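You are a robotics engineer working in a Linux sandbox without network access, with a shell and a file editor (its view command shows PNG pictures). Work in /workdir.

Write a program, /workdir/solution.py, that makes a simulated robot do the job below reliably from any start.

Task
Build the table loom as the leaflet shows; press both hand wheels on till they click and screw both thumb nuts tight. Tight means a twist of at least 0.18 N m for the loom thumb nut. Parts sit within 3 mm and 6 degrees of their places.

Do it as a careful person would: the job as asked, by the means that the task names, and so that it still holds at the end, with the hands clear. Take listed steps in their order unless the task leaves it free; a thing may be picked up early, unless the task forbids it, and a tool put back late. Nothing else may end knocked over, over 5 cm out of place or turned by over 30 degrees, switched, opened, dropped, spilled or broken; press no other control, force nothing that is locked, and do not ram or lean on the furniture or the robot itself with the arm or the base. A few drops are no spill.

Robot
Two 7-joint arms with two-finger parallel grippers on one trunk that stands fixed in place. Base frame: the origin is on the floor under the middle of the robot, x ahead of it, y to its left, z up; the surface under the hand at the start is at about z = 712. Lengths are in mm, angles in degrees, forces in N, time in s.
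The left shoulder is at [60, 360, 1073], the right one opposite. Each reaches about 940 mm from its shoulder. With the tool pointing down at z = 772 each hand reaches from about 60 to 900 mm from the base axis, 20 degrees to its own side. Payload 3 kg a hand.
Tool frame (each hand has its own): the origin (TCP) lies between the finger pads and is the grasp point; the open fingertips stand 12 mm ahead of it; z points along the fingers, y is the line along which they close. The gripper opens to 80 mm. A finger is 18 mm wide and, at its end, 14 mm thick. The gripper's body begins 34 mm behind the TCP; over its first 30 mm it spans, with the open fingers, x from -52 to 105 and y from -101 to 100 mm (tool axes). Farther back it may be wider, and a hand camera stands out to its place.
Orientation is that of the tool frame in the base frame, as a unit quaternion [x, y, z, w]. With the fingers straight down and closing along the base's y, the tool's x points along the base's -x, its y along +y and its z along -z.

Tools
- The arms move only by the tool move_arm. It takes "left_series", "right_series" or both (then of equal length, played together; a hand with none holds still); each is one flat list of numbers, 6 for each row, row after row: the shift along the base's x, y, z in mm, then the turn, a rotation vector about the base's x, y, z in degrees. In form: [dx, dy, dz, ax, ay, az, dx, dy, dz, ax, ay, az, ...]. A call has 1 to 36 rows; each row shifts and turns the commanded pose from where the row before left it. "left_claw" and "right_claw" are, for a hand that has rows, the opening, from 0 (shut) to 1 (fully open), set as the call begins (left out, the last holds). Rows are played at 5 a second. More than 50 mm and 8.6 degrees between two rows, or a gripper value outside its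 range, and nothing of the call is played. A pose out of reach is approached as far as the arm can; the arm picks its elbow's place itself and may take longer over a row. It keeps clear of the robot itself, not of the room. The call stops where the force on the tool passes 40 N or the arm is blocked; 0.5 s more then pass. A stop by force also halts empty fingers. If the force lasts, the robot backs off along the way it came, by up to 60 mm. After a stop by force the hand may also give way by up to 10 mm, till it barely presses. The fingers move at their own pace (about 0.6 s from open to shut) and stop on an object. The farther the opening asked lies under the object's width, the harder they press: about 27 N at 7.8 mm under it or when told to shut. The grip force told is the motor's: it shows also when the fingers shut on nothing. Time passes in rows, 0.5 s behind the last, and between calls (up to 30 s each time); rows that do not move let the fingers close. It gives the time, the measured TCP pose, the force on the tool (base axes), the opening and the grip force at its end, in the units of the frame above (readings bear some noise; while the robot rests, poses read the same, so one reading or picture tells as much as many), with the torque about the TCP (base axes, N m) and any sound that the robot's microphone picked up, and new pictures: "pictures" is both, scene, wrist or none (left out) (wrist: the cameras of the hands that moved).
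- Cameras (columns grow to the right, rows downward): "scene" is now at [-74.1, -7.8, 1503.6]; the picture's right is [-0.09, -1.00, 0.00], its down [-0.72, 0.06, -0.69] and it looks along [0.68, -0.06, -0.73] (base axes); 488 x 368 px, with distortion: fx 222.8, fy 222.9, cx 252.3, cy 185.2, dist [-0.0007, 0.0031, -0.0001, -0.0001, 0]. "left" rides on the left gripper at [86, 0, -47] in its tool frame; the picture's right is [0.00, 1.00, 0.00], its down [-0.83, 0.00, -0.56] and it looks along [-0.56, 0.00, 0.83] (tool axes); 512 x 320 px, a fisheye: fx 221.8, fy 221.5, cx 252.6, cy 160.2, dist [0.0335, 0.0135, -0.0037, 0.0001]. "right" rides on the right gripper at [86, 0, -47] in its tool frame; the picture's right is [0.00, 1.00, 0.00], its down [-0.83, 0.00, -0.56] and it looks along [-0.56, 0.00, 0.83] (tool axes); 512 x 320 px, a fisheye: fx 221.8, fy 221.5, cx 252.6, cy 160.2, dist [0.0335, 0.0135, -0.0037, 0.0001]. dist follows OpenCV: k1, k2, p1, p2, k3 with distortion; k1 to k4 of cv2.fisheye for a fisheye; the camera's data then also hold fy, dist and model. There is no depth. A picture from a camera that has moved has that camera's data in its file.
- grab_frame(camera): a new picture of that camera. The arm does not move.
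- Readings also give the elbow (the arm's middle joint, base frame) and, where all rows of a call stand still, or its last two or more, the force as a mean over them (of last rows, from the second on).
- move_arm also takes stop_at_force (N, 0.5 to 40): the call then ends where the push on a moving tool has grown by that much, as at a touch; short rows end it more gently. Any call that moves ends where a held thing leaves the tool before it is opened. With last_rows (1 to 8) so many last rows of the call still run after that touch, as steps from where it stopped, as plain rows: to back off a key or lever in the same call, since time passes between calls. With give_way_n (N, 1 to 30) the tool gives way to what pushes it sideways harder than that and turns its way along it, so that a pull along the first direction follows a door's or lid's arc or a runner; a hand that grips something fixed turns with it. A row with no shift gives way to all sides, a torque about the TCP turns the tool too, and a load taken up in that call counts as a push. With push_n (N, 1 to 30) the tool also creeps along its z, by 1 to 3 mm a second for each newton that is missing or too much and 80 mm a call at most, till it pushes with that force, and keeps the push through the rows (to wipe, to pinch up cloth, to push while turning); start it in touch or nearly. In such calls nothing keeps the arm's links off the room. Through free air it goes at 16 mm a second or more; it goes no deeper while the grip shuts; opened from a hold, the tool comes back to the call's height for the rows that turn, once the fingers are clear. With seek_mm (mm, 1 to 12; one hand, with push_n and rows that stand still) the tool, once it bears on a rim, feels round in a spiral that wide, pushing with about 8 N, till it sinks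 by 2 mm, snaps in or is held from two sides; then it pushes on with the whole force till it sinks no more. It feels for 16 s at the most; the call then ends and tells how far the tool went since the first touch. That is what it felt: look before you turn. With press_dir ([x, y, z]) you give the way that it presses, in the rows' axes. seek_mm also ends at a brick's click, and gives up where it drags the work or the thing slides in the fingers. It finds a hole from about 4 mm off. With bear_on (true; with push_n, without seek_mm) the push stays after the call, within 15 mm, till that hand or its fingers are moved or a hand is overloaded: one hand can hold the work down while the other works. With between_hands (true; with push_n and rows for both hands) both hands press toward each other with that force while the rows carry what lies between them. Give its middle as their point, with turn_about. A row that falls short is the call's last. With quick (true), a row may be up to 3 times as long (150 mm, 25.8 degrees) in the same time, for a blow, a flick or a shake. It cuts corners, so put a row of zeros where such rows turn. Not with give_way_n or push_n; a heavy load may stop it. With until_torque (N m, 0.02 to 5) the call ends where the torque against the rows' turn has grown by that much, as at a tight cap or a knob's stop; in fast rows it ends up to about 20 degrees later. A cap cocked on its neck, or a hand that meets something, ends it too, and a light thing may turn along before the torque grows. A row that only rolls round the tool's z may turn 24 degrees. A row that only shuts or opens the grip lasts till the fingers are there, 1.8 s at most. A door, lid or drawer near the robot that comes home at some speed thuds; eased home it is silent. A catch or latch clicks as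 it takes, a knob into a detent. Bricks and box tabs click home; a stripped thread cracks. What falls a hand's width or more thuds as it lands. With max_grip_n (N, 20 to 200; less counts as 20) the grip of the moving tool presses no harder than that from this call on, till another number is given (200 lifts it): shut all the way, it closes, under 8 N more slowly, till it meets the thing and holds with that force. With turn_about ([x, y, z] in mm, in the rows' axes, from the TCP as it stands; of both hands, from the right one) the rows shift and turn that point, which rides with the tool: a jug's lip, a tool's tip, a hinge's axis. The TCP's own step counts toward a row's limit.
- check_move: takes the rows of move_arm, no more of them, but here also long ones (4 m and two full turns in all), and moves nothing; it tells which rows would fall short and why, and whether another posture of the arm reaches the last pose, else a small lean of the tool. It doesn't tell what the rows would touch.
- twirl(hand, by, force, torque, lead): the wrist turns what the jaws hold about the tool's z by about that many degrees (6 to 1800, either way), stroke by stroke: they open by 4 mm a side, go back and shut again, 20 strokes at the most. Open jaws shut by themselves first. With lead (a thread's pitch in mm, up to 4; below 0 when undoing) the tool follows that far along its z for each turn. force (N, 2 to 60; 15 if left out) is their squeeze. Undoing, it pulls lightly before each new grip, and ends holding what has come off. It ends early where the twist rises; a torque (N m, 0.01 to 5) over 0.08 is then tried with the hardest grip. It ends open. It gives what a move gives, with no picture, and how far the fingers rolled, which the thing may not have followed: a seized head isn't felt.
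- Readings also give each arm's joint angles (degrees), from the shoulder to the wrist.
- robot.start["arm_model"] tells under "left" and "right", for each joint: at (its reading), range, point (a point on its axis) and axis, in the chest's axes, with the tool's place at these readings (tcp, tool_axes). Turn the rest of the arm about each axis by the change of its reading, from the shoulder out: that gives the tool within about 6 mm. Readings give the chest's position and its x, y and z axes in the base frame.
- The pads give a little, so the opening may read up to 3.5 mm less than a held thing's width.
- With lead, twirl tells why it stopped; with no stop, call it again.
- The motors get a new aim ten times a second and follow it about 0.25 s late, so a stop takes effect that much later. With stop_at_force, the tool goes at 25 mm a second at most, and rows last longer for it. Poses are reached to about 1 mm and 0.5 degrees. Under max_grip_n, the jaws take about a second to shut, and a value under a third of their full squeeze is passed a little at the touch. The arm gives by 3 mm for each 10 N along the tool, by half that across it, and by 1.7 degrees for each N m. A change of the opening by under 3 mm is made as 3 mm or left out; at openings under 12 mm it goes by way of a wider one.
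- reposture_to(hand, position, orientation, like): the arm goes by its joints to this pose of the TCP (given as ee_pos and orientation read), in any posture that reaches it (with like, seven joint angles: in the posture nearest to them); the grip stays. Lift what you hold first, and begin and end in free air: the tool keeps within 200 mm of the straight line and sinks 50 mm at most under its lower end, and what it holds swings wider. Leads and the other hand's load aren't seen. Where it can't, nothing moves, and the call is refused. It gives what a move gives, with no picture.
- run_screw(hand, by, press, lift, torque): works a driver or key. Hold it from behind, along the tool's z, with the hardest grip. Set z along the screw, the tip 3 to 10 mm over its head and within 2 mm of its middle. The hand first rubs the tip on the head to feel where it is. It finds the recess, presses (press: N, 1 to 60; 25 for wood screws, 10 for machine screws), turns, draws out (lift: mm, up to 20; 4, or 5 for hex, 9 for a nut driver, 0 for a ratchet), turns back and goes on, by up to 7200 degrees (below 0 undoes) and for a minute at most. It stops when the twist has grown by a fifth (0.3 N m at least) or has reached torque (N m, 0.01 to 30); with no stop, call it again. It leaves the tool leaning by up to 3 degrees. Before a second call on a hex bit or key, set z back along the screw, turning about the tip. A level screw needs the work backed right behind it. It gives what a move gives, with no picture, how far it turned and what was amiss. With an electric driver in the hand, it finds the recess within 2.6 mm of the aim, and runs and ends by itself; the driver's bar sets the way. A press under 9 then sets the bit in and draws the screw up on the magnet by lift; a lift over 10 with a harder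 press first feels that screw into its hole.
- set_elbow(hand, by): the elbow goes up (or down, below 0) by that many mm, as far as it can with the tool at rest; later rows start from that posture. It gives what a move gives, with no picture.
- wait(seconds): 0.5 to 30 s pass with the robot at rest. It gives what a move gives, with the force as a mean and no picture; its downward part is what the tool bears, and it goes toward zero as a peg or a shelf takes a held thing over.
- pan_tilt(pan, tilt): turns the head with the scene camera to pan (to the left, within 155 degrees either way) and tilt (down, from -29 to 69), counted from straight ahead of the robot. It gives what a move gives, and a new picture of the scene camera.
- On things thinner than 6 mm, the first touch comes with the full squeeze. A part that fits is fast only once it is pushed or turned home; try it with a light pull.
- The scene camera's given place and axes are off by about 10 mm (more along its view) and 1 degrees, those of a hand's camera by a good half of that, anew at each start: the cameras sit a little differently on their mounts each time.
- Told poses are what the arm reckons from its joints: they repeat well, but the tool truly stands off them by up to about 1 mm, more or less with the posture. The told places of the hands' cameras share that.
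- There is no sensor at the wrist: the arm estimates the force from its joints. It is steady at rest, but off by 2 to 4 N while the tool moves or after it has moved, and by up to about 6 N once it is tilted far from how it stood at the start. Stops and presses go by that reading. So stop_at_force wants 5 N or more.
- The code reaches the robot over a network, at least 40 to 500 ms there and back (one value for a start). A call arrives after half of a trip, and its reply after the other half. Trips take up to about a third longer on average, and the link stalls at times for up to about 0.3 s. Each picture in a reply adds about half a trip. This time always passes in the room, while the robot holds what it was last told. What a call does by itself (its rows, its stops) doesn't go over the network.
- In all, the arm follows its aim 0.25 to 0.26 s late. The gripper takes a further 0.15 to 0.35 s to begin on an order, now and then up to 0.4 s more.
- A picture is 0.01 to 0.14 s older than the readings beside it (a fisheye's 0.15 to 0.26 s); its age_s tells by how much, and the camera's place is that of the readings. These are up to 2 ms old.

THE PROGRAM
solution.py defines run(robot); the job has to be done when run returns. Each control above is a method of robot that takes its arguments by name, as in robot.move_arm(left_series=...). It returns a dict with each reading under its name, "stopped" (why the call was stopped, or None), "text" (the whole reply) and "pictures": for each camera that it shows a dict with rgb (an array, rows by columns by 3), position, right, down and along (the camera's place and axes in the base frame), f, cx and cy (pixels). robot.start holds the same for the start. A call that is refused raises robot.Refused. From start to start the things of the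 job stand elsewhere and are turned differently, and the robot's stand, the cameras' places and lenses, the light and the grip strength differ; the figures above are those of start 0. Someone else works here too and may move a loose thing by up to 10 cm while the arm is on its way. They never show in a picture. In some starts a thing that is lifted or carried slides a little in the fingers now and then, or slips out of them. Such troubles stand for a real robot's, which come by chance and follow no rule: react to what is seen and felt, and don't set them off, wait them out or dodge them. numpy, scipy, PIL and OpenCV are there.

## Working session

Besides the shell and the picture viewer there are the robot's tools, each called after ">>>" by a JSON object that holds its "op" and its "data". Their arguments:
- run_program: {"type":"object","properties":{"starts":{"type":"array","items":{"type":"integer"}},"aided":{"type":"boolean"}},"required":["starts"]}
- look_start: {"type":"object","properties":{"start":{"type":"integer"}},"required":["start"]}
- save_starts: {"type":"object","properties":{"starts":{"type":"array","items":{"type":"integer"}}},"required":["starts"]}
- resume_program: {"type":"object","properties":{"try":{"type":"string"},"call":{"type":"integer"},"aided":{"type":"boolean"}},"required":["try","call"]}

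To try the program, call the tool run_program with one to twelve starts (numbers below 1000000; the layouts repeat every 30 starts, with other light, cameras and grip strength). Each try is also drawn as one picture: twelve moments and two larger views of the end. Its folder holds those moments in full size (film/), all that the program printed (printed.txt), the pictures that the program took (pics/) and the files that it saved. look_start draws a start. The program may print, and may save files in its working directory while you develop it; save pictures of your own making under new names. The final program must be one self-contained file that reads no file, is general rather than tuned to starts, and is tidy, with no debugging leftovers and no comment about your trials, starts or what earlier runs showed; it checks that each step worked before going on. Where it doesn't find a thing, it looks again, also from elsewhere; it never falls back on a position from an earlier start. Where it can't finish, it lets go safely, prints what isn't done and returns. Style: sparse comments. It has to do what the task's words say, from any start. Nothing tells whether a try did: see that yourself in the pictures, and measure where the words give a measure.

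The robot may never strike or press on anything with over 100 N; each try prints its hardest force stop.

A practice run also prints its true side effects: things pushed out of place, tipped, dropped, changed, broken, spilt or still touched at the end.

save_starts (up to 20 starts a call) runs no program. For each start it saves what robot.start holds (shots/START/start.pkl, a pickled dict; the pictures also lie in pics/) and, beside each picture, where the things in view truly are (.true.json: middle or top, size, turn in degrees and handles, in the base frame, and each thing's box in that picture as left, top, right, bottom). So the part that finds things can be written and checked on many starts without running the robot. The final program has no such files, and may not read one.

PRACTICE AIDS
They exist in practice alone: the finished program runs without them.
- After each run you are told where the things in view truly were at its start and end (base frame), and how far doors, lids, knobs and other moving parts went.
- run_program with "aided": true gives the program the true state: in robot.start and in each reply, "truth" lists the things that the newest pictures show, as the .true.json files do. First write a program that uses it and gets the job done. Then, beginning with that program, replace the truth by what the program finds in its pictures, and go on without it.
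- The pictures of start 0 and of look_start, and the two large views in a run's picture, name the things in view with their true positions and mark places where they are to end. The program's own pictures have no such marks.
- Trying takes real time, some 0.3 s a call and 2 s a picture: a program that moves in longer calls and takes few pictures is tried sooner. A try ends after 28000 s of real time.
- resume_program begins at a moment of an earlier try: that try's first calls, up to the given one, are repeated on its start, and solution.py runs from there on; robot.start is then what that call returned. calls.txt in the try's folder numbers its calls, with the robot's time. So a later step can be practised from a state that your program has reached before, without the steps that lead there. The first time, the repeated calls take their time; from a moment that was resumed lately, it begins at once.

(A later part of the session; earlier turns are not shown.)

```bash
cd /workdir && cat src/g_plan.py src/h_look.py
```

```text
# ---------------------------------------------------------------- planning

class Seat:
    """A part's place in the kit's frame; `entry` leads from there to where the part is still free."""

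    def __init__(self, kind, pose, entry, turns=(np.eye(4), turn(Z, 180))):
        self.kind, self.pose, self.entry, self.turns = kind, pose, entry, turns
        self.part, self.done, self.fast, self.clicks, self.turned = None, False, False, 0, 0

    def __str__(self):
        x, y = self.pose[:2, 3].tolist()
        words = ["near" * (-70 < x < 0), "far" * (x > 0), "left" * (y > 20), "right" * (y < -20), self.kind]
        return " ".join(filter(None, words))


WHEEL_HOME, NUT_START, NUT_HOME = -81.5, 124.5, 118.5


def leaflet():
    across = turn(Z, 90)
    return ([Seat("side", shift(x, 0, 0) @ across, 17 * Z) for x in (-60, 60)]
            + [Seat("beam", shift(0, y, 30), 36 * Z, [np.eye(4)]) for y in (100, -100)]
            + [Seat("key", shift(x, y, 51) @ across, 19 * Z) for y in (100, -100) for x in (60, -60)]
            + [Seat("wheel", shift(-83, y, 30), -17 * X, [turn(X, a) for a in range(-30, 31, 15)]) for y in (100, -100)]
            + [Seat("rod", shift(0, y, 42), 22 * Z) for y in (62, -62)]
            + [Seat("blue heddle", shift(0, 16, 20), 88 * Z), Seat("yellow heddle", shift(0, -16, 20), 88 * Z),
               Seat("bar", shift(0, 0, 107), 27 * Z)]
            + [Seat("nut", shift(x, 0, NUT_START), 11 * Z, [turn(Z, a) for a in range(0, 360, 90)]) for x in (60, -60)]
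            + [Seat("shuttle", shift(0, 0, 115), 12 * Z)])


def grasps(*families):
    """Tool poses in a part's frame, the widths gripped and their costs."""
    rows = [(frame @ tool((0, 0, 0), yaw, lean) @ shift(x, 0, -back), width,
             cost + (back - backs[0]) ** 2 / 40 + abs(x) / 5)
            for frame, width, leans, backs, asides, cost in families
            for yaw, lean, back, x in itertools.product((0, 180), leans, backs, asides)]
    return [np.array(column) for column in zip(*rows)]


SLIGHT, ROUND, FINE = range(-30, 31, 10), range(-180, 180, 15), range(-178, 180, 4)
SELDOM = 3.0
GRASPS = {
    "side": grasps((shift(0, 0, 92), 12, SLIGHT, [0, 3], [0], 0),
                   (shift(0, 0, 78) @ turn(Z, 90), 68, range(-65, 66, 5), [8, 12, 16], [0], SELDOM)),
    "beam": grasps(*[(shift(x, 0, 0), 25, SLIGHT, [3, 6], [0], abs(x) / 20) for x in (0, -25, 25)]),
    "rod": grasps(*[(shift(x, 0, 0) @ turn(X, roll), 15.5, SLIGHT, [6, 7.5, 9], [0], abs(roll) / 15 + abs(x) / 20)
                    for roll in (0, -5, 5, -9, 9) for x in (0, -25, 25)]),
    "blue heddle": grasps((shift(0, 0, 76), 9.4, SLIGHT[1:-1], [0], [0], 0)),
    "key": grasps((shift(0, 0, 5), 18.4, ROUND, [2, 5, 8], [0], 0),
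                  (shift(0, 0, 6) @ turn(Z, 90), 26, ROUND, [2, 5, 8, 11], [0], 0.3),
                  (turn(X, 90), 26, ROUND, [3, 6, 9], [0], 0.8),
                  (shift(0, 0, 5), 18.4, FINE, [6, 9], [-4, 0, 4], SELDOM),
                  (shift(0, 0, 5) @ turn(Z, 90), 26, FINE, [6, 9], [-4, 0, 4], SELDOM)),
    "wheel": grasps((np.eye(4), 39, ROUND, [2, 5], [0], 0), (np.eye(4), 39, ROUND, [8], [0], 2),
                    (np.eye(4), 39, FINE, [8], [-4, 4], SELDOM)),
    "bar": grasps(*[(shift(x, 0, 0), 52, SLIGHT, [3, 6, 9], [0], abs(x) / 15) for x in (0, -25, 25)]),
    "nut": grasps(*[(shift(0, 0, 2) @ turn(Z, yaw), 24, leans, backs, asides, 0) for yaw in range(0, 180, 20)
                    for leans, backs, asides in ((ROUND, [5, 8, 11], [0]),
                                                 ([-150, *ROUND[10:15], 150], [8, 11], [-4, 4]))]),
    "shuttle": grasps(*[(shift(x, 0, 0), 22, ROUND[8:17], [6, 9, 12], [0], abs(x) / 12) for x in (0, -12, 12)],
                      (turn(X, 90), 16.5, ROUND, [4, 8], [0], 0.5), (turn(X, 180), 22, SLIGHT, [6, 9], [0], 0)),
}
GRASPS["yellow heddle"] = GRASPS["blue heddle"]
# By how much the closing fingers may roll and turn a thing on the ground.
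SKEWS = {"key": ([0, -10, 10], [0, -12, 12, -18, 18, -24, 24]), "nut": ([0, -8, 8, -15, 15], [0]),
         "shuttle": ([0, -10, 10, -20, 20], [0, -20, 20, -38, 38, -50, 50]),
         "beam": ([0, -12, 12], [0, -20, 20]), "rod": ([0], [0, -20, 20]), "bar": ([0, -10, 10], [0])}

HAND = Boxes.around(mirrored([box(9, (0, 14), (-6, 12)), box(10, (1, 18), (-12, -6)), box(10.5, (1, 22), (-18, -12)),
                              box(10.5, (1, 26), (-35, -18))], 1)
                    + [box(22, 103, (-48, -33)), box(28, 103, (-60, -48)), box(34, 104, (-110, -60)),
                       box((-54, -28), 17, (-80, -43)), box((70, 107), 17, (-80, -41)), box((30, 102), 17, (-125, -65)),
                       box(52, 52, (-260, -110)), box(95, 95, (-400, -230))])
JAWS = np.array([Y] * 4 + [-Y] * 4 + [0 * Y] * 8) / 2


def clearance(boxes, poses, obstacles, openings=None, rise=0.0):
    """For each pose how far the boxes keep from the obstacles."""
    poses, gaps = np.array(poses), [np.zeros(0)]
    centres = boxes.centre + np.zeros((len(poses), 1, 1))
    if openings is not None:
        centres = centres + JAWS * np.reshape(openings, (-1, 1, 1))
    for k in range(0, len(poses), 60):
        R, p = poses[k:k + 60, :3, :3], poses[k:k + 60, None, :3, 3]
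        group = Boxes((centres[k:k + 60] @ R.transpose(0, 2, 1) + p).reshape(-1, 3),
                      (R[:, None] @ boxes.axes).reshape(-1, 3, 3), np.tile(boxes.half, (len(R), 1)))
        gaps.append(group.gaps(obstacles, 16.0, rise).reshape(len(R), -1).min(1))
    return np.concatenate(gaps)


def leaning(poses):
    return np.degrees(np.arccos(np.clip(-poses[..., 2, 2], -1, 1)))


def squared(reach, hold):
    """The tool's pose in a thing's frame once the pads have turned and pushed the thing onto the hold's closing line."""
    T = shift(hold[:3, 3]) @ swing(reach[:3, 1], hold[:3, 1]) @ shift(-hold[:3, 3]) @ reach
    return T @ shift(0, (hold - T)[:3, 3] @ hold[:3, 1], 0)


def ways_up(thing):
    """The thing's own directions that may point up at a stopover, the best first."""
    lying = max(np.vstack([np.eye(3), -np.eye(3)]), key=lambda up: up @ thing.pose[2, :3])
    return [Z] + ([] if lying[2] > 0 else [X, Y] if lying[2] < 0 else [lying])


class Move:
    """One pick and place: `reach` and `hold` are tool poses in the thing's frame before and after the fingers shut."""

    def __init__(self, cost, arm, reach, hold, width, opening, goal, seat):
        self.cost, self.arm, self.reach, self.hold = cost, arm, reach, hold
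        self.width, self.opening, self.goal, self.seat = width, opening, goal, seat


class Scene:
    """What is known to stand where, and what the arms can do among it."""

    def __init__(self, kit, arms):
        self.kit, self.arms, self.seats = kit, arms, leaflet()
        self.mat, self.base = Thing("mat", kit, MAT), Thing("base", kit, BASE)
        self.holders = [Thing("holder", kit, shape) for shape in HOLDERS]
        self.parts = [Thing(kind, kit @ pose) for kind, pose in NESTS]
        self.room = [Thing("table", kit, TABLE)]
        self.failures, self.lost = [], []

    def move_kit(self, move):
        self.kit = move @ self.kit
        for thing in [self.mat, self.base] + self.standing():
            thing.pose = move @ thing.pose

    def standing(self, but=None):
        held = [arm.load for arm in self.arms]
        return self.holders + [t for t in self.parts if t is not but and t not in held]

    def screens(self, but=None):
        return [self.base] + self.standing(but) + self.room[1:]

    def obstacles(self, but=None, until=None):
        """Boxes around everything, with the loom built up to a seat if one is given."""
        coming = self.seats[:self.seats.index(until)] if until else []
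        ghosts = [Thing(s.kind, self.kit @ s.pose) for s in coming if not s.part and s.kind != until.kind]
        return Boxes.join([t.boxes for t in [self.mat, self.room[0]] + self.screens(but) + ghosts])

    def strain(self, poses, openings, obstacles, least=0.5, shut=None):
        """For each arm and tool pose how awkward it is to come down to; infinite where it can't be had."""
        openings = np.broadcast_to(openings, len(poses))
        cost = np.full((len(self.arms), len(poses)), np.inf)
        i = np.nonzero((leaning(poses) < 66) & (openings < 80.1))[0]
        gap = clearance(HAND, poses[i], obstacles, openings[i], RISE)
        i, gap = i[gap > least], gap[gap > least]
        if shut is not None:
            gap = np.minimum(gap, clearance(HAND, poses[i], obstacles, shut[i]) + 1)
            i, gap = i[gap > least], gap[gap > least]
        for k, arm in enumerate(self.arms if len(i) else []):
            q, margin = arm.chain.solve(poses[i])
            ease = (leaning(poses[i]) / 45) ** 2 + 3 / (gap + 1 - min(least, 0.5)) + 5 / (np.abs(margin) + 1) + np.maximum(-q[:, 5], 0) / 15
            for pose in [pose for who, pose in self.failures if who is arm]:
                apart = ((poses[i] - pose) ** 2 * (1, 1, 1, 1e-4)).sum((1, 2))
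                ease += 3 * np.exp(-apart / 0.3)
            cost[k, i] = np.where(margin > 1.5, ease, np.inf)
        return cost

    def pickups(self, thing, until=None):
        """For each arm and grasp the least cost of taking the thing, with the reach and the opening for that."""
        holds, widths, costs = GRASPS[thing.kind]
        obstacles, plain = self.obstacles(thing, until), shift(-thing.middle) @ thing.pose @ holds
        across = unit(np.cross(plain[:, :3, 1], Z))
        cost = np.full((len(self.arms), len(holds)), np.inf)
        reach, opening = np.zeros(cost.shape + (4, 4)), np.zeros(cost.shape)
        if clearance(thing.shape.boxes, [shift(0, 0, 25) @ thing.pose], obstacles, None, RISE)[0] < -4:
            return cost, reach, opening
        rolls, skews = SKEWS.get(thing.kind, ([0], [0]))
        turned = [shift(thing.middle + Z) @ turn(Z, skew / 2) @ shift(-thing.middle) @ thing.pose for skew in skews]
        room = clearance(thing.shape.boxes, turned, obstacles)
        least = 0.5 - 0.7 * min(thing.setbacks, 3)
        for roll, skew, play in itertools.product(rolls, np.compress(room > min(room[0], 0) - 3.5, skews), (16, 7)):
            poses = plain.copy()
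            poses[:, :3] = Rotation.from_rotvec(np.radians(roll) * across).as_matrix() @ plain[:, :3]
            poses = shift(thing.middle) @ turn(Z, skew) @ poses
            slant = np.radians(np.hypot(roll, skew))
            breadth = (widths + 18 * np.sin(slant)) / np.cos(slant) + play
            extra = costs + abs(skew) / 18 + abs(roll) / 10 + (16 - play) / 12
            i = np.nonzero(extra + (leaning(poses) / 45) ** 2 < np.minimum(cost.min() + 2.2, cost.min(0) - 0.3))[0]
            total = np.full(cost.shape, np.inf)
            total[:, i] = self.strain(poses[i], breadth[i], obstacles, least, widths[i]) + extra[i]
            k, g = np.nonzero(total < cost)
            cost[k, g], reach[k, g], opening[k, g] = total[k, g], inv(thing.pose) @ poses[g], breadth[g]
        return cost, reach, opening

    def free_places(self, thing):
        """Roomy places on the mat that the loom won't crowd, the handiest first."""
        places = lattice(np.arange(-170, 41, 15), np.arange(-325, 326, 15), MAT_Z).reshape(-1, 3)
        places = places[(places[:, 0] < -140) | (np.abs(places[:, 1]) > 220)]
        posts = Boxes.around([box(1, 1, (0, 40)) + p for p in places]).at(self.kit)
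        room = posts.gaps(Boxes.join([t.boxes for t in self.screens(thing)]), 42.0)
        merit, chosen = room - np.abs(apply(self.kit, places)[:, 1] + 100) / 30 - places[:, 0] / 30, []
        for i in np.argsort(-merit):
            if all(norm(places[i] - p) > 120 for p in chosen):
                chosen.append(places[i])
        return chosen[:4]

    def stopovers(self, thing, place, up):
        """Poses in the kit's frame that set the thing down at a free place."""
        poses = [turn(Z, yaw) @ upright(up) for yaw in range(0, 360, 30)]
        poses = np.array([shift(place - Z * apply(T, thing.shape.corners)[:, 2].min()) @ T for T in poses])
        gaps = clearance(thing.shape.boxes, self.kit @ poses, Boxes.join([t.boxes for t in self.screens(thing)]))
        return poses[gaps > 8]

    def plan(self, thing, seats, aside=False):
        """The first move on the thing's cheapest way to one of the seats; with `aside`, on a way with a stopover."""
        holds, widths, costs = GRASPS[thing.kind]
        cost, reach, opening = self.pickups(thing)
        used = np.isfinite(cost).any(0) | (costs < SELDOM)
        holds, widths, costs = holds[used], widths[used], costs[used]
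        cost, reach, opening = cost[:, used], reach[:, used], opening[:, used]
        obstacles, moves = self.obstacles(thing, seats[0]), []

        def offer(goal, seat, rest):
            k, g = np.unravel_index((cost + rest).argmin(), cost.shape)
            if np.isfinite(cost[k, g] + rest[k, g]) and not (aside and seat):
                moves.append(Move(cost[k, g] + rest[k, g], self.arms[k], reach[k, g], holds[g], widths[g], opening[k, g],
                                  goal, seat))
            return rest

        onward = np.min([offer(s.pose @ T, s, self.strain(self.kit @ s.pose @ T @ holds, widths + RELEASE, obstacles))
                         for s in seats for T in s.turns], 0)
        detour = 1.5 + 2 * min(thing.handled, 2)
        for place, (level, up) in itertools.product(self.free_places(thing), enumerate(ways_up(thing))):
            if all(m.cost > cost.min() + (detour + 3.5) * (1 + level) for m in moves) and np.isfinite(cost.min()):
                for goal in self.stopovers(thing, place, up):
                    there = self.strain(self.kit @ goal @ holds, widths + 14, obstacles)
                    rest = min((there + costs + onward).min(), 15 + 8 * level)
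                    onward = np.minimum(onward, offer(goal, None, there + detour + rest))
        return min(moves, key=lambda m: m.cost, default=None)

    def resting_place(self, arm):
        """Where, in the kit's frame, an arm can put its load down as it holds it now."""
        thing, places = arm.load, [(99, inv(self.kit) @ arm.load.origin)]
        for place in self.free_places(thing) if thing.kind in LOOSE else []:
            for level, up in enumerate(ways_up(thing)):
                goals = self.stopovers(thing, place, up)
                cost = self.strain(self.kit @ goals @ arm.hold, arm.width + 14, self.obstacles())[self.arms.index(arm)]
                places += zip(cost + 2 * level + len(places) / 20, goals)
        return min(places, key=lambda p: p[0])[1]

    def viewpoints(self, thing, taken, distances):
        """Arms and tool poses for a look at the thing from a new side, the best first."""
        choices = list(itertools.product(range(-180, 180, 30), (8, 30, 50), distances))
        poses = np.array([facing(thing.middle, *c) for c in choices])
        cost = self.strain(poses, 80.0, self.obstacles(), 12)
        probes = thing.middle + np.vstack([np.eye(3), -np.eye(3)[:2]]) * min(thing.shape.radius * 0.6, 12)
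< truncated 1 character >       screens = [t for t in self.screens(thing) if norm(t.middle - thing.middle) < t.shape.radius + 150]
        for j in np.nonzero(np.isfinite(cost).any(0))[0]:
            eye = apply(poses[j], EYE)
            hidden = np.any([t.hides(eye, probes, 0) for t in screens] + [np.zeros(5, bool)], 0).mean()
            new = min([angle(eye - thing.middle, view.eye - thing.middle) for view in taken] + [55])
            cost[:, j] += 5 * hidden - new / 16 + choices[j][2] / 70
            cost[:, j] += [norm(step(arm.aim, poses[j]) * (1, 1, 1, 3, 3, 3)) / 700 for arm in self.arms]
        order = np.dstack(np.unravel_index(np.argsort(cost, None), cost.shape))[0]
        return [(self.arms[k], poses[j]) for k, j in order if np.isfinite(cost[k, j])]

    def press_postures(self, wheel):
        """Ways for one hand to hold the far side by its post while the other's fingertips touch the wheel."""
        obstacles = self.obstacles(self.seats[1].part)
        holds = np.array([self.kit @ tool((60, 0, 93), yaw, lean) for yaw in (90, -90) for lean in range(-30, 31, 10)])
        face, presses = apply(inv(self.kit), wheel.middle) - 8 * X, []
        for roll, lean, yaw in itertools.product(range(-45, 46, 15), (15, 30, 45), range(-180, 180, 15)):
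            T = turn(X, roll) @ turn(Y, -lean) @ tool((0, 0, 0), yaw)
            tips = apply(T, box(9, 14, (12,)))
            weight = np.exp(2 * (tips[:, 0] - tips[:, 0].max()))
            presses.append(self.kit @ shift(face - (tips[:, 0].max(), *(weight @ tips / weight.sum())[1:])) @ T)
        presses = np.array(presses)
        hold_cost = self.strain(holds, 30.0, obstacles)
        press_cost = self.strain(shift(-6 * self.kit[:3, 0]) @ presses, 0.0, obstacles, 4.5) - (leaning(presses) / 55) ** 2
        ways = []
        for h, p in ((0, 1), (1, 0)):
            i, j = np.nonzero(np.isfinite(hold_cost[h]))[0], np.nonzero(np.isfinite(press_cost[p]))[0]
            if len(i) and len(j):
                a, b = self.arms[h].chain.balls(holds[i]), self.arms[p].chain.balls(presses[j])
                for m, own in zip(i, a):
                    apart = (norm(own[:, None, :3] - b[:, None, :, :3]) - own[:, None, 3] - b[:, None, :, 3]).min((1, 2))
                    cost = hold_cost[h, m] + press_cost[p, j] + np.maximum(70 - apart, 0) ** 2 / 800
                    ways += [(cost[n], self.arms[h], holds[m], self.arms[p], presses[j[n]]) for n in np.argsort(cost)[:2]]
        return [way[1:] for way in sorted(ways, key=lambda w: w[0])]


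RELEASE, RISE = 7.0, 160.0
LOOSE = ("key", "nut", "shuttle")
HEDDLES = ("blue heddle", "yellow heddle")
TALL = ("side",) + HEDDLES

# ---------------------------------------------------------------- getting about and looking

TABLE_HEIGHT = 712.0
# What the left hand looks at for an overview, and from where: x, y, yaw, tilt, distance. The right one mirrors it.
OVERVIEW = [(-60, 340, 0, 12, 250), (-60, 230, -75, 52, 265), (-70, 270, 60, 45, 265), (50, 190, 10, 25, 245),
            (-100, 90, 0, 10, 225), (70, 40, -20, 50, 270), (20, 20, -90, 28, 225), (-130, 110, -150, 30, 245)]
SEEN, GLIMPSED = 0.7, 0.38
ROOM = 14.0
STUD_HOLD = 120.0


def raised(T, z):
    return shift(0, 0, max(z - T[2, 3], 0)) @ T


class Observer:
    """Moves the hands through free air and keeps the scene true to what their cameras see."""

    def __init__(self, robot):
        self.link = Link(robot)
        self.arms = [Arm(self.link, name) for name in ("left", "right")]
        self.scene = Scene(np.eye(4), self.arms)
        self.askew = False

    def room(self, arm, poses, opening):
        obstacles = self.scene.obstacles()
        gaps = [clearance(HAND, poses, obstacles, width) for width in (opening, arm.width)]
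        if arm.load:
            gaps.append(clearance(arm.load.shape.boxes, poses @ inv(arm.hold), obstacles))
        return np.min(gaps)

    def glide(self, arm, *goals, **options):
        goal = goals[-1]
        if norm(step(arm.aim, goal)) < 0.4 and options.get("opening") is None:
            return
        for way in (goals, [goal]):
            stopped = arm.go(*way, **options)
            self.check_load(arm)
            if not stopped and not arm.misses(goal):
                # Each move lands a little off, so the aim is only trimmed toward the reading.
                arm.aim = stepped(goal, 0.2 * step(goal, arm.pose))
                return
            arm.aim = arm.pose
            if stopped:
                break
        self.scene.failures.append((arm, goal))
        arm.cramped = True
        raise Trouble(f"the {arm.name} hand did not get through: {stopped or 'out of reach'}")

    def unwind(self, arm):
        """Takes an arm that has wound itself up back to its plain posture."""
        here, home = arm.chain.solve([arm.pose, arm.home])[0]
        limit, arm.cramped = 35 if arm.cramped else np.inf if arm.load else 110, False
        if np.abs(arm.reading("joint angles") - here).max() > limit:
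            above = raised(arm.aim, arm.home[2, 3])
            for goal in above, shift(step(above, arm.home)[:3] / 2) @ above:
                arm.go(goal, pace=25)
                self.check_load(arm)
            self.link.call("reposture_to", hand=arm.name, position=arm.home[:3, 3].tolist(), like=home.tolist(),
                           orientation=Rotation.from_matrix(arm.home[:3, :3]).as_quat().tolist())
            arm.aim = arm.pose
            self.check_load(arm)

    def check_load(self, arm):
        thing = arm.load
        if thing and (arm.width < 2.5 or "left the" in (self.link.state["stopped"] or "")):
            thing.pose, arm.load, self.askew = arm.pose @ inv(arm.hold), None, True
            self.lose(thing)
        if thing and arm.width < 0.6 * arm.gripped:
            if thing.kind == "side" and arm.width < 8:
                arm.hold = arm.first_hold = shift(0, 0, STUD_HOLD - arm.hold[2, 3]) @ arm.hold
            arm.gripped, arm.slid = arm.width, True
            raise Trouble(f"the {thing.kind} has nearly slipped out")

    def lose(self, thing):
        self.scene.parts.remove(thing)
        self.scene.lost.append(thing)
        for seat in self.scene.seats:
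            if seat.part is thing:
                seat.part, seat.done = None, False
        raise Trouble(f"lost the {thing.kind}")

    def crossing(self, arm, start, end):
        """Poses from start to end; the lean is taken off on the way if the wrist would come near to straight."""
        q, margin = arm.chain.solve(arm.line(start, end))
        plain = len(q) < 3 or margin.min() > 1.5 and q[:, 5].min() > 8
        return [start, end] if plain else [start, arm.chain.eased(start), arm.chain.eased(end), end]

    def make_way(self, arm):
        """Sends the other arm home; if its way is blocked, this one goes first."""
        for other in [a for a in self.arms if a is not arm and a.misses(a.home)]:
            if not attempt(self.travel, other, other.home, None, False):
                self.travel(arm, arm.home, alone=False)
                self.travel(other, other.home, alone=False)

    def travel(self, arm, goal, opening=None, alone=True):
        """Goes up as far as needed, across and down; with `alone`, the other arm gets out of the way first."""
        if alone:
            self.make_way(arm)
        alone = not any(other.misses(other.home) for other in self.arms if other is not arm)
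        if alone or arm.cramped:
            self.unwind(arm)
        for z in np.arange(min(arm.aim[2, 3], goal[2, 3]), self.scene.kit[2, 3] + 420, 15):
            way = [raised(arm.aim, z), raised(goal, z)]
            way = self.crossing(arm, *way) if alone else way
            poses = way[:1] + [T for A, B in zip(way, way[1:]) for T in arm.line(A, B, 12)]
            if self.room(arm, poses, arm.width if opening is None else opening) >= ROOM:
                break
        self.glide(arm, way[0], pace=25)
        try:
            self.glide(arm, *way[1:], opening=opening, rest=1)
        except Trouble:
            self.scene.failures += [(arm, goal)] * arm.cramped
            raise
        self.glide(arm, goal, pace=20, rest=1)

    def look(self, arm, near):
        """A picture, by which the kit's frame is also trimmed around a point."""
        view, scene = arm.snap(), self.scene
        loom = [scene.base] + [s.part for s in scene.seats if s.done and s.kind in ("side", "bar")]
        x, y, _ = np.abs(apply(inv(scene.kit), near))
        for fixed in [loom] * int(x < 100 and y < 130) + [loom + [scene.mat] + scene.holders]:
            others = [t for t in scene.screens() if t not in fixed]
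            others += [arm.load.at(arm.pose @ inv(arm.hold))] if arm.load else []
            fit = Fit([view], fixed, others, shift(near), (1.5, 1.5, 0.7, 0, 0, 0.3))
            if fit.support > 0.25 and fit.count > 150:
                scene.move_kit(fit.move)
                break
        return view

    def look_at(self, thing, taken, distances):
        for arm, pose in self.scene.viewpoints(thing, taken, distances)[:1]:
            self.travel(arm, pose, 80)
            return self.look(arm, thing.middle)
        raise Trouble(f"no view of the {thing.kind}")

    def overview(self, arm):
        views, obstacles = [], self.scene.obstacles()
        for x, y, yaw, tilt, distance in OVERVIEW:
            wish = self.scene.kit @ facing((x, arm.side * y, 0), arm.side * yaw, tilt, distance)
            back = unit((arm.chain.point[0] - wish[:3, 3]) * (1, 1, 0))
            poses = np.array([shift(d * back + h * Z) @ wish for h in range(0, 101, 20) for d in range(0, 200, 20)])
            for pose in poses[(arm.chain.solve(poses)[1] > 5) & (clearance(HAND, poses, obstacles, 80) > ROOM)][:1]:
                self.travel(arm, pose, 80)
                views.append(arm.snap())
        return views

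    def find_kit(self):
        views = [View(picture) for picture in self.link.state["pictures"].values()]
        for pan in (0, -40, 40, None):
            kit, score = find_mat(views, TABLE_HEIGHT)
            if score > 0.3:
                return kit
            if pan is not None:
                views.append(View(self.link.call("pan_tilt", pan=pan, tilt=45)["pictures"]["scene"]))
        raise Trouble("the mat with the loom's parts is not in sight")

    def survey(self):
        scene, views = self.scene, []
        scene.move_kit(self.find_kit() @ inv(scene.kit))
        for arm in self.arms:
            own = self.overview(arm)
            arm.cast = colour_cast(own)
            for view in own:
                view.cast = arm.cast
            things = [t.at(inv(scene.kit) @ t.pose) for t in [scene.mat, scene.base] + scene.standing()]
            arm.offset, kit, support = calibrate(own, things, scene.kit)
            scene.move_kit(kit @ inv(scene.kit))
            if support < 0.2:
                raise Trouble("the loom's parts can't be made out")
            views += own
        scene.room[0].pose = scene.kit
        scene.room[1:] = bystanders(views, scene.kit, scene.standing())
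        for thing in scene.parts:
            seen, mark = track(self.nearest(views, thing.middle, thing), thing, scene.screens(thing), (1.5, .7, .4, .5, .5, .7))
            thing.pose, thing.origin, thing.sure = seen.pose, seen.pose, mark > SEEN
        for kind in LOOSE:
            self.discover(kind, views)

    def nearest(self, views, point, but=None):
        clear = [v for v in views if v.sees(point[None, None], self.scene.screens(but))[1].all()]
        return sorted(clear or views, key=lambda v: norm(v.eye - point))[:3]

    def missing(self, kind):
        return sum(s.kind == kind for s in self.scene.seats) - sum(t.kind == kind for t in self.scene.parts)

    def discover(self, kind, views, guesses=(), witnesses=1):
        """Adds the missing things of a kind that the views show."""
        scene = self.scene
        if kind in RESTS:
            places = [(spot, self.nearest(views, spot)) for _, spot in spots(kind, views, scene.kit, scene.standing())]
            places = [place for place in places if len(place[1]) >= witnesses][:self.missing(kind) + 3]
            found = [identify(kind, *place, scene.kit, scene.screens())[0] for place in places]
        else:
            found = [home_in(self.nearest(views, t.middle), t, scene.screens())
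                     for t in [*guesses, *footprints(kind, views, scene.kit, scene.screens())]]
        for mark, thing in sorted(found, key=lambda f: -f[0]):
            known = any(t.kind == kind and norm(t.middle - thing.middle) < 15 for t in scene.parts)
            if mark > (SEEN if kind in RESTS else 0.9) and self.missing(kind) and not known:
                thing.sure = False
                scene.parts.append(thing)

    def search(self, kind, last=None):
        """Looks for missing things, first below where one was last, then all over the mat."""
        views, missing, guesses = [], self.missing(kind), []
        if last:
            corners = apply(inv(self.scene.kit) @ last.pose, last.shape.corners)
            foot = np.r_[corners[:, :2].mean(0), corners[:, 2].min() - 4]
            fall = np.clip(foot, (MAT_X[0], MAT_Y[0], MAT_Z), (MAT_X[1] + 40, MAT_Y[1], MAT_Z)) - foot
            guesses = [last.at(shift(self.scene.kit[:3, :3] @ fall) @ last.pose), last.at(last.origin)]
            changes = [shift(x, 0, 0) for x in (-15, 15)] + [turn(X, a) for a in (-50, -25, 25, 50) if kind in TALL]
            guesses += [t.at(t.pose @ T) for t in guesses for T in changes]
        for k in range(4 if last else 0):
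            views.append(self.look_at(guesses[0], views, (230, 280)))
            if k:
                self.discover(kind, views[-3:], guesses, 2)
                if self.missing(kind) < missing:
                    return
        self.discover(kind, [view for arm in self.arms for view in self.overview(arm)], guesses)
        if self.missing(kind) == missing:
            raise Trouble(f"a {kind} can't be found")

    def inspect(self, thing):
        """Looks from several sides until it is clear how the thing lies."""
        scene, views = self.scene, []
        for k in range(4):
            views.append(self.look_at(thing, views, thing.shape.radius + np.array([100, 130, 170])))
            mark, best = track(views, thing, scene.screens(thing), (1.5, 1.5, 1, 3, 3, 3))[::-1]
            found = [(mark - 0.1 - misfit(best, views, scene.kit), best)]
            if k and thing.kind in RESTS:
                found += identify(thing.kind, thing.middle, views, scene.kit, scene.screens(thing))
            mark, best = max(found, key=lambda f: f[0])
            rival = max([m for m, t in found if not alike(t, best)], default=0)
            if k and mark > SEEN:
                thing.pose = best.pose
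                if mark > rival + 0.12 or k == 3:
                    thing.sure = True
                    return
            elif k:
                break
        self.lose(thing)
```

```bash
cd /workdir && cat src/b_parts.py src/c_arm.py; cat S L; cat dev/ed.py
```

```text
# ---------------------------------------------------------------- the kit
# The kit's frame lies in the middle of the loom base's top, x along the beams, away from their stubs.

MAT_Z, TABLE_Z = -14.0, -20.0
MAT_X, MAT_Y = (-205.0, 105.0), (-380.0, 380.0)


def tooth(x0, x1, z0, z1, lead0=2.0, lead1=2.0):
    outline = [(x0, z0), (x1, z0), (x0, z1 - 1.5 * lead0), (x0 + lead0, z1), (x1, z1 - 1.5 * lead1), (x1 - lead1, z1)]
    return np.array([(x, y, z) for x, z in outline for y in (-6, 6)], float)


def flat(outline, z):
    return np.array([(x, y, h) for x, y in outline for h in np.atleast_1d(z)], float)


def oblong(x, y, z):
    return box(x, y, (z,))[[0, 1, 3, 2]]


def boat(quarter):
    half = quarter + [(-x, y) for x, y in quarter[::-1] if x]
    return half + [(x, -y) for x, y in half[::-1] if y]


HEDDLE = Shape([box(66.2, 3, (0, 79)), box(52.4, 4.9, (0, 10.5)), box(52.4, 4.9, (68.7, 79))])
SHAPES = {
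    "side": Shape([box(80, 6, (-10, 0)), box(122, 6, (0, 20)), tooth(-12.6, 12.6, 20, 102),
                   lathe(2, (102, 3), (121, 3), (123, 1.5), n=12)]
                  + mirrored([box((19.4, 34), 6, (20, 50)), tooth(19.4, 34, 50, 102, 2, 0), tooth(34, 55.6, 20, 50, 0, 2),
                              box((55.6, 68.4), 6, (20, 36)), tooth(68.4, 93.6, 20, 50),
                              box((93.6, 106.4), 6, (20, 24)), tooth(106.4, 122, 20, 50, 2, 0)], 0)),
    "beam": Shape([lathe(0, (-43.2, 12.8), (42.2, 12.8)), lathe(0, (-52, 12), (52, 12)),
                   lathe(0, (-72.5, 6), (68, 6)), lathe(0, (-84.5, 2.5), (-82.5, 4.5), (-72, 4.5))]),
    "rod": Shape([lathe(0, (-52, 8), (52, 8)), lathe(0, (-66.3, 6), (66.3, 6))]),
    "blue heddle": HEDDLE,
    "yellow heddle": HEDDLE,
    "key": Shape([box(12.6, 6.6, (-0.6, 13)), box(5.9, 4.9, (-13, -0.6))] + mirrored([box(12.6, (6.6, 9), (-5.4, 13))], 1), 1.3),
    "wheel": Shape([lathe(0, (-7.6, 19.9), (7.6, 19.9), n=32)], 1.5, [(lathe(0, (7.8, 4.7), n=16), X)]),
    "bar": Shape([box(74, 26, 5)], marks=[(oblong(39, 12, 5), Z)]
                 + [(lathe(2, (5, 3.7), at=(x, 0, 0), n=16), Z) for x in (-60, 60)]),
    "nut": Shape([lathe(2, (-2.5, 12.4), (6.5, 12.4), n=48), lathe(2, (-6.5, 6.5), (-2.5, 6.5))], 1.5,
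                 [(lathe(2, (6.5 * s, 3.2), n=16), s * Z) for s in (-1, 1)]),
    "shuttle": Shape([flat(boat([(37.5, 0), (30.6, 6.6), (18, 10.4)]), (-8.2, 7.5))], 1.5,
                     [(flat(boat([(17, 2.2), (0, 4.8)]), 8.2), Z)]),
}
SHAPES["shuttle"].boxes = Boxes.around([box(x, y, 8) for x, y in ((21, 10.4), (30, 7.5), (36, 3))])


def posts(places, x, y, height):
    return [box(x, y, (MAT_Z + 0.6, MAT_Z + height)) + (a, b, 0) for a, b in places]


def nest_posts(xs, ys, apart, x, y, height):
    return posts([(a, b + s * apart) for a in xs for b in ys for s in (-1, 1)], x, y, height)


BASE = Shape([box(75, 125, (MAT_Z + 0.6, 0))], 3.0, [(oblong((x - 6.4, x + 6.4), 80.4, 0), Z) for x in (-60, 60)])
MAT = Shape([box(MAT_X, MAT_Y, (TABLE_Z, MAT_Z))], 6.0)
TABLE = Shape([box((-228, 600), 1000, (TABLE_Z - 40, TABLE_Z))], 500)
HOLDERS = [Shape(pieces, 2.5) for pieces in (
    nest_posts((-165, -105), (165, 225), 11.4, 5, 4.6, 13),
    nest_posts((-105, 5), (285, 345), 10.1, 12, 3.5, 9),
    nest_posts((-10, 60), (170, 225), 9.1, 8, 3.5, 12),
    nest_posts((-40, 80), (-175, -235), 10.1, 4, 3.5, 20),
    nest_posts((-40, 80), (-295, -345), 10.1, 4, 3.5, 14),
    posts([(x, y) for x in (-148, -122) for y in (-175, -235)], 3.4, 12, 8)
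    + nest_posts((-135,), (-175, -235), 17.4, 9, 2.8, 5),
    mirrored(mirrored(posts([(80, 121.7)], 3.5, 11.7, 5) + posts([(68.2, 130)], 8.3, 3.5, 5), 0), 1),
)]

FINGER = Shape([box(9, (0, 14), (-6, 12)),
                np.vstack([box(9, (4, 14), (-6,)), box(10.5, (15, 26), (-24,))]), box(10.5, (0, 26), (-40, -24))], 9)

NESTS = ([("side", shift(-50, y, -4)) for y in (345, 285)]
         + [("beam", shift(20, y, -1)) for y in (-175, -235)]
         + [("wheel", shift(-135, y, 6)) for y in (-174.5, -234.5)]
         + [("rod", shift(20, y, -6)) for y in (-295, -345)]
         + [("yellow heddle", shift(25, 170, MAT_Z)), ("blue heddle", shift(25, 225, MAT_Z)),
            ("bar", shift(-172, 30, -1) @ turn(Z, 90))])

# ---------------------------------------------------------------- arms

class Trouble(Exception):
    """A step did not work out."""


def attempt(action, *arguments):
    try:
        action(*arguments)
    except Trouble as trouble:
        print(f"Setback: {trouble}.")
        return False
    return True


class Chain:
    """Kinematics of one arm, for judging which poses it reaches with ease."""

    def __init__(self, model, chest):
        self.at = np.array(model["at"])
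        self.low, self.high = np.array(model["range"]).T
        self.point = apply(chest, model["point"])
        self.axis = unit(np.array(model["axis"]) @ chest[:3, :3].T)
        tip = shift(model["tcp"])
        tip[:3, :3] = Rotation.from_matrix(np.array(model["tool_axes"]).T).as_matrix()
        self.tip = chest @ tip
        self.sense = np.sign(self.axis[0, 2])

    def forward(self, q):
        R, p = np.tile(np.eye(3), (len(q), 1, 1)), np.zeros((len(q), 3))
        points, axes = [], []
        for point, axis, a in zip(self.point, self.axis, np.radians(q - self.at).T):
            points.append(R @ point + p)
            axes.append(R @ axis)
            K = np.cross(np.eye(3), axis)
            R = R @ (np.eye(3) + np.sin(a)[:, None, None] * K + (1 - np.cos(a))[:, None, None] * (K @ K))
            p = points[-1] - R @ point
        tcp = R @ self.tip[:3, 3] + p
        points, axes = np.stack(points, 1), np.stack(axes, 1)
        return R @ self.tip[:3, :3], tcp, points, axes

    def split(self, T):
        """Tool poses as their lean from the vertical, their yaw within the wrist's travel, and the wrist's roll."""
        z = T[..., :3, 2]
        lean = unit(np.cross(-Z, z)) * np.arccos(np.clip(-z[..., 2:], -1, 1))
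        bearing = heading(T[..., :3, 3] - self.point[0])
        roll = self.sense * (bearing - heading(Rotation.from_rotvec(-lean).apply(-T[..., :3, 0])))
        middle = (self.low[6] + self.high[6]) / 2
        roll = (roll - middle + 180) % 360 - 180 + middle
        return np.degrees(lean), bearing - self.sense * roll, roll

    def eased(self, T):
        """The pose with no more lean than its distance calls for."""
        out = (T[:3, 3] - self.point[0]) * (1, 1, 0)
        lean = turn(unit(np.cross(-Z, out)), np.clip((norm(out) - 760) / 4, 0, 40))
        return shift(T[:3, 3]) @ lean @ turn(Z, self.split(T)[1]) @ DOWN

    def solve(self, poses):
        """Joint angles for each pose, and how many degrees they keep from any limit (below 0: out of reach)."""
        poses = np.array(poses)
        q = np.tile([0.0, 30, 0, 105, 0, 45, 0], (len(poses), 1))
        q[:, 0], q[:, 6] = self.sense * heading(poses[:, :3, 3] - self.point[0]), self.split(poses)[2]
        rest = q.copy()
        for k in range(24):
            R, p, points, axes = self.forward(q)
            J = np.concatenate([np.cross(axes, p[:, None] - points) / 300, axes], 2).transpose(0, 2, 1)
            miss = np.c_[(poses[:, :3, 3] - p) / 300,
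                         Rotation.from_matrix(poses[:, :3, :3] @ R.transpose(0, 2, 1)).as_rotvec()]
            ease = 0.5 * (np.clip(q, self.low + 18, self.high - 18) - q) + (rest - q) * [0, 0, .08, 0, .08, 0, 0]
            ease = np.radians(ease)[..., None] * (k < 17)
            Jt = J.transpose(0, 2, 1)
            dq = np.degrees(ease + Jt @ np.linalg.solve(J @ Jt + 0.002 * np.eye(6), miss[..., None] - J @ ease))[..., 0]
            q = np.clip(q + dq / np.maximum(1, np.abs(dq).max(1, keepdims=True) / 20), self.low, self.high)
            q[:, 3] = np.maximum(q[:, 3], STRAIGHT_ELBOW)
        room = np.minimum(q - self.low, self.high - q)
        room[:, 3] = np.minimum(room[:, 3], (q[:, 3] - STRAIGHT_ELBOW) / 2)
        return q, np.where(norm(miss) < 0.005, room.min(1), -1.0)

    def balls(self, poses):
        """For each pose, balls (middle and radius) that cover the forearm and the hand."""
        _, _, points, axes = self.forward(self.solve(poses)[0])
        wrist, along, across = points[:, 4], axes[:, 4], axes[:, 5]
        balls = [(wrist + d * along, 60) for d in range(0, 351, 70)]
        balls += [(wrist + d * along + s * across, 50) for d in (0, 80, 160) for s in (-60, 60)]
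        balls += [((poses @ (x, y, z, 1))[:, :3], r) for x, y, z, r in
                  [(0, 0, -130, 55), (0, 0, -190, 55), (0, 0, -250, 55), (0, -70, -70, 40), (0, 0, -70, 40),
                   (0, 70, -70, 40), (85, 0, -65, 25), (0, 0, -10, 25)]]
        return np.stack([np.c_[middle, np.full(len(poses), r)] for middle, r in balls], 1)


STRAIGHT_ELBOW = 27.0
TOUCH = 8.0


class Arm:
    def __init__(self, link, name):
        self.link, self.name = link, name
        chest = shift(link.state["chest position"])
        chest[:3, :3] = np.array(link.state["chest axes"]).T
        self.chain = Chain(link.state["arm_model"][name], chest)
        self.aim = self.pose
        self.side = np.sign(self.chain.point[0, 1])
        self.home = tool(self.chain.point[0] + (510, 270 * self.side, -90))
        self.offset, self.cast = np.eye(4), np.zeros(3)
        self.load = self.hold = self.first_hold = self.gripped = None
        self.slid = self.cramped = False

    def reading(self, key):
        return np.array(self.link.state[f"{self.name}_{key}"], float)

    @property
    def pose(self):
        T = shift(self.reading("ee_pos"))
        T[:3, :3] = Rotation.from_quat(self.reading("orientation")).as_matrix()
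        return T

    @property
    def width(self):
        return float(self.reading("width"))

    @property
    def force(self):
        return self.reading("wrist_force")

    @property
    def torque(self):
        return self.reading("ft_torque")[2]

    def play(self, poses, opening=None, **options):
        """Leads the aim through the poses; gives why it stopped, if it did."""
        if opening is not None:
            options[f"{self.name}_claw"] = float(np.clip(opening / 80, 0, 1))
        for k in range(0, len(poses), 36):
            leg = poses[k:k + 36]
            rows = [step(a, b) for a, b in zip([self.aim] + leg, leg)]
            options[f"{self.name}_series"] = [round(float(v), 4) for v in np.ravel(rows)]
            reply = self.link.call("move_arm", **options)
            self.aim = leg[-1]
            if reply["stopped"] or "out of reach" in reply["text"]:
                self.aim = self.pose
                return reply["stopped"]
        return None

    def line(self, A, B, pace=45.0):
        (lean_a, yaw_a, _), (lean_b, yaw_b, _) = self.chain.split(A), self.chain.split(B)
        sweep = norm(lean_b - lean_a) + abs(yaw_b - yaw_a)
        n = max(1, int(np.ceil(max(norm(B[:3, 3] - A[:3, 3]) / pace, sweep / 8.4))))
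        return [shift(A[:3, 3] + t * (B - A)[:3, 3]) @ turn(lean_a + t * (lean_b - lean_a))
                @ turn(Z, yaw_a + t * (yaw_b - yaw_a)) @ DOWN for t in np.arange(1, n + 1) / n]

    def go(self, *goals, pace=45.0, rest=0, **options):
        poses = [T for A, B in zip((self.aim,) + goals, goals) for T in self.line(A, B, pace)]
        return self.play(poses + poses[-1:] * rest, **options)

    def feel(self, goal, pace=4.0, force=TOUCH):
        """Goes straight to the goal, but stops at a touch; gives whether it did."""
        start, way = self.aim, step(self.aim, goal)
        stopped = self.go(goal, pace=pace, stop_at_force=force)
        if stopped and "on the row's line" in self.link.state["text"]:
            self.aim = stepped(start, way * (step(start, self.pose)[:3] @ way[:3]) / (way[:3] @ way[:3] + 1e-9))
        return bool(stopped)

    def misses(self, goal):
        miss = step(self.pose, goal)
        return norm(miss[:3]) > 5 or norm(miss[3:]) > 3

    def snap(self):
        picture = self.link.call("grab_frame", camera=self.name)["pictures"][self.name]
        return View(picture, self.offset, self.cast, fingers(self.pose, self.width))

    def grip(self, opening, **options):
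        self.play([self.aim], opening, **options)
        return self.width


class Link:
    """The robot, with its newest readings."""

    def __init__(self, robot):
        self.robot = robot
        self.state, self.clicks = dict(robot.start), 0

    def call(self, control, **arguments):
        try:
            reply = getattr(self.robot, control)(**arguments)
        except self.robot.Refused as refusal:
            raise Trouble(f"the robot refused {control}: {refusal}")
        self.state.update(reply)
        self.clicks += bool(re.search("heard:.*(snap|click)", reply.get("text", "")))
        return reply

#!/bin/bash
# S run-prefix : notable events
for d in /workdir/runs/$1*; do echo "== $(basename $d) $(tail -1 $d/log.txt | tr -s ' ')"; grep -E '!!|SLID|jiggle|search|straighten|reposture|left the|Traceback' $d/log.txt | sed 's/^ *\([0-9]*\) *[0-9.]* */\1 /; s/-0\.0\b/0/g; s/\([ []\)0\.0\b/\10/g; s/move_arm //' | cut -c1-${W:-150} | head -${N:-12}; done
#!/bin/bash
# L run from to [grep -v pattern]
awk -v a=$2 -v b=$3 '$1>=a && $1<=b' /workdir/runs/$1/log.txt | grep -v "${4:-zzzz}" | grep -v "${K:-kit \[}" | sed 's/^ *\([0-9]*\) *[0-9.]* */\1 /; s/-0\.0\b/0/g; s/\([ []\)0\.0\b/\10/g; s/move_arm //; s/stopped in row [0-9]* ([a-z]* hand): //; s/ T [-0-9.]* w/ w/; s/; the commanded pose is now the measured one//; s/([a-z ,]* key)$//; s/ cpu [0-9]*//; s/hand out of reach, approached as far as the arm can/OOR/; s/ (1 is at the shoulder)//' | cut -c1-${W:-190}
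def sub(f,a,b,n=1):
    s=open(f).read(); assert s.count(a)>=1,(f,a); open(f,'w').write(s.replace(a,b) if n==0 else s.replace(a,b,n))
def between(f,a,b,new):
    s=open(f).read(); i=s.index(a); j=s.index(b,i) if b else len(s); open(f,'w').write(s[:i]+new+s[j:])
A,B,C,D,E,F,G,H,I=sorted(__import__('glob').glob('/workdir/src/*.py'))[:9]; LOG='/workdir/dev/log.py'
```

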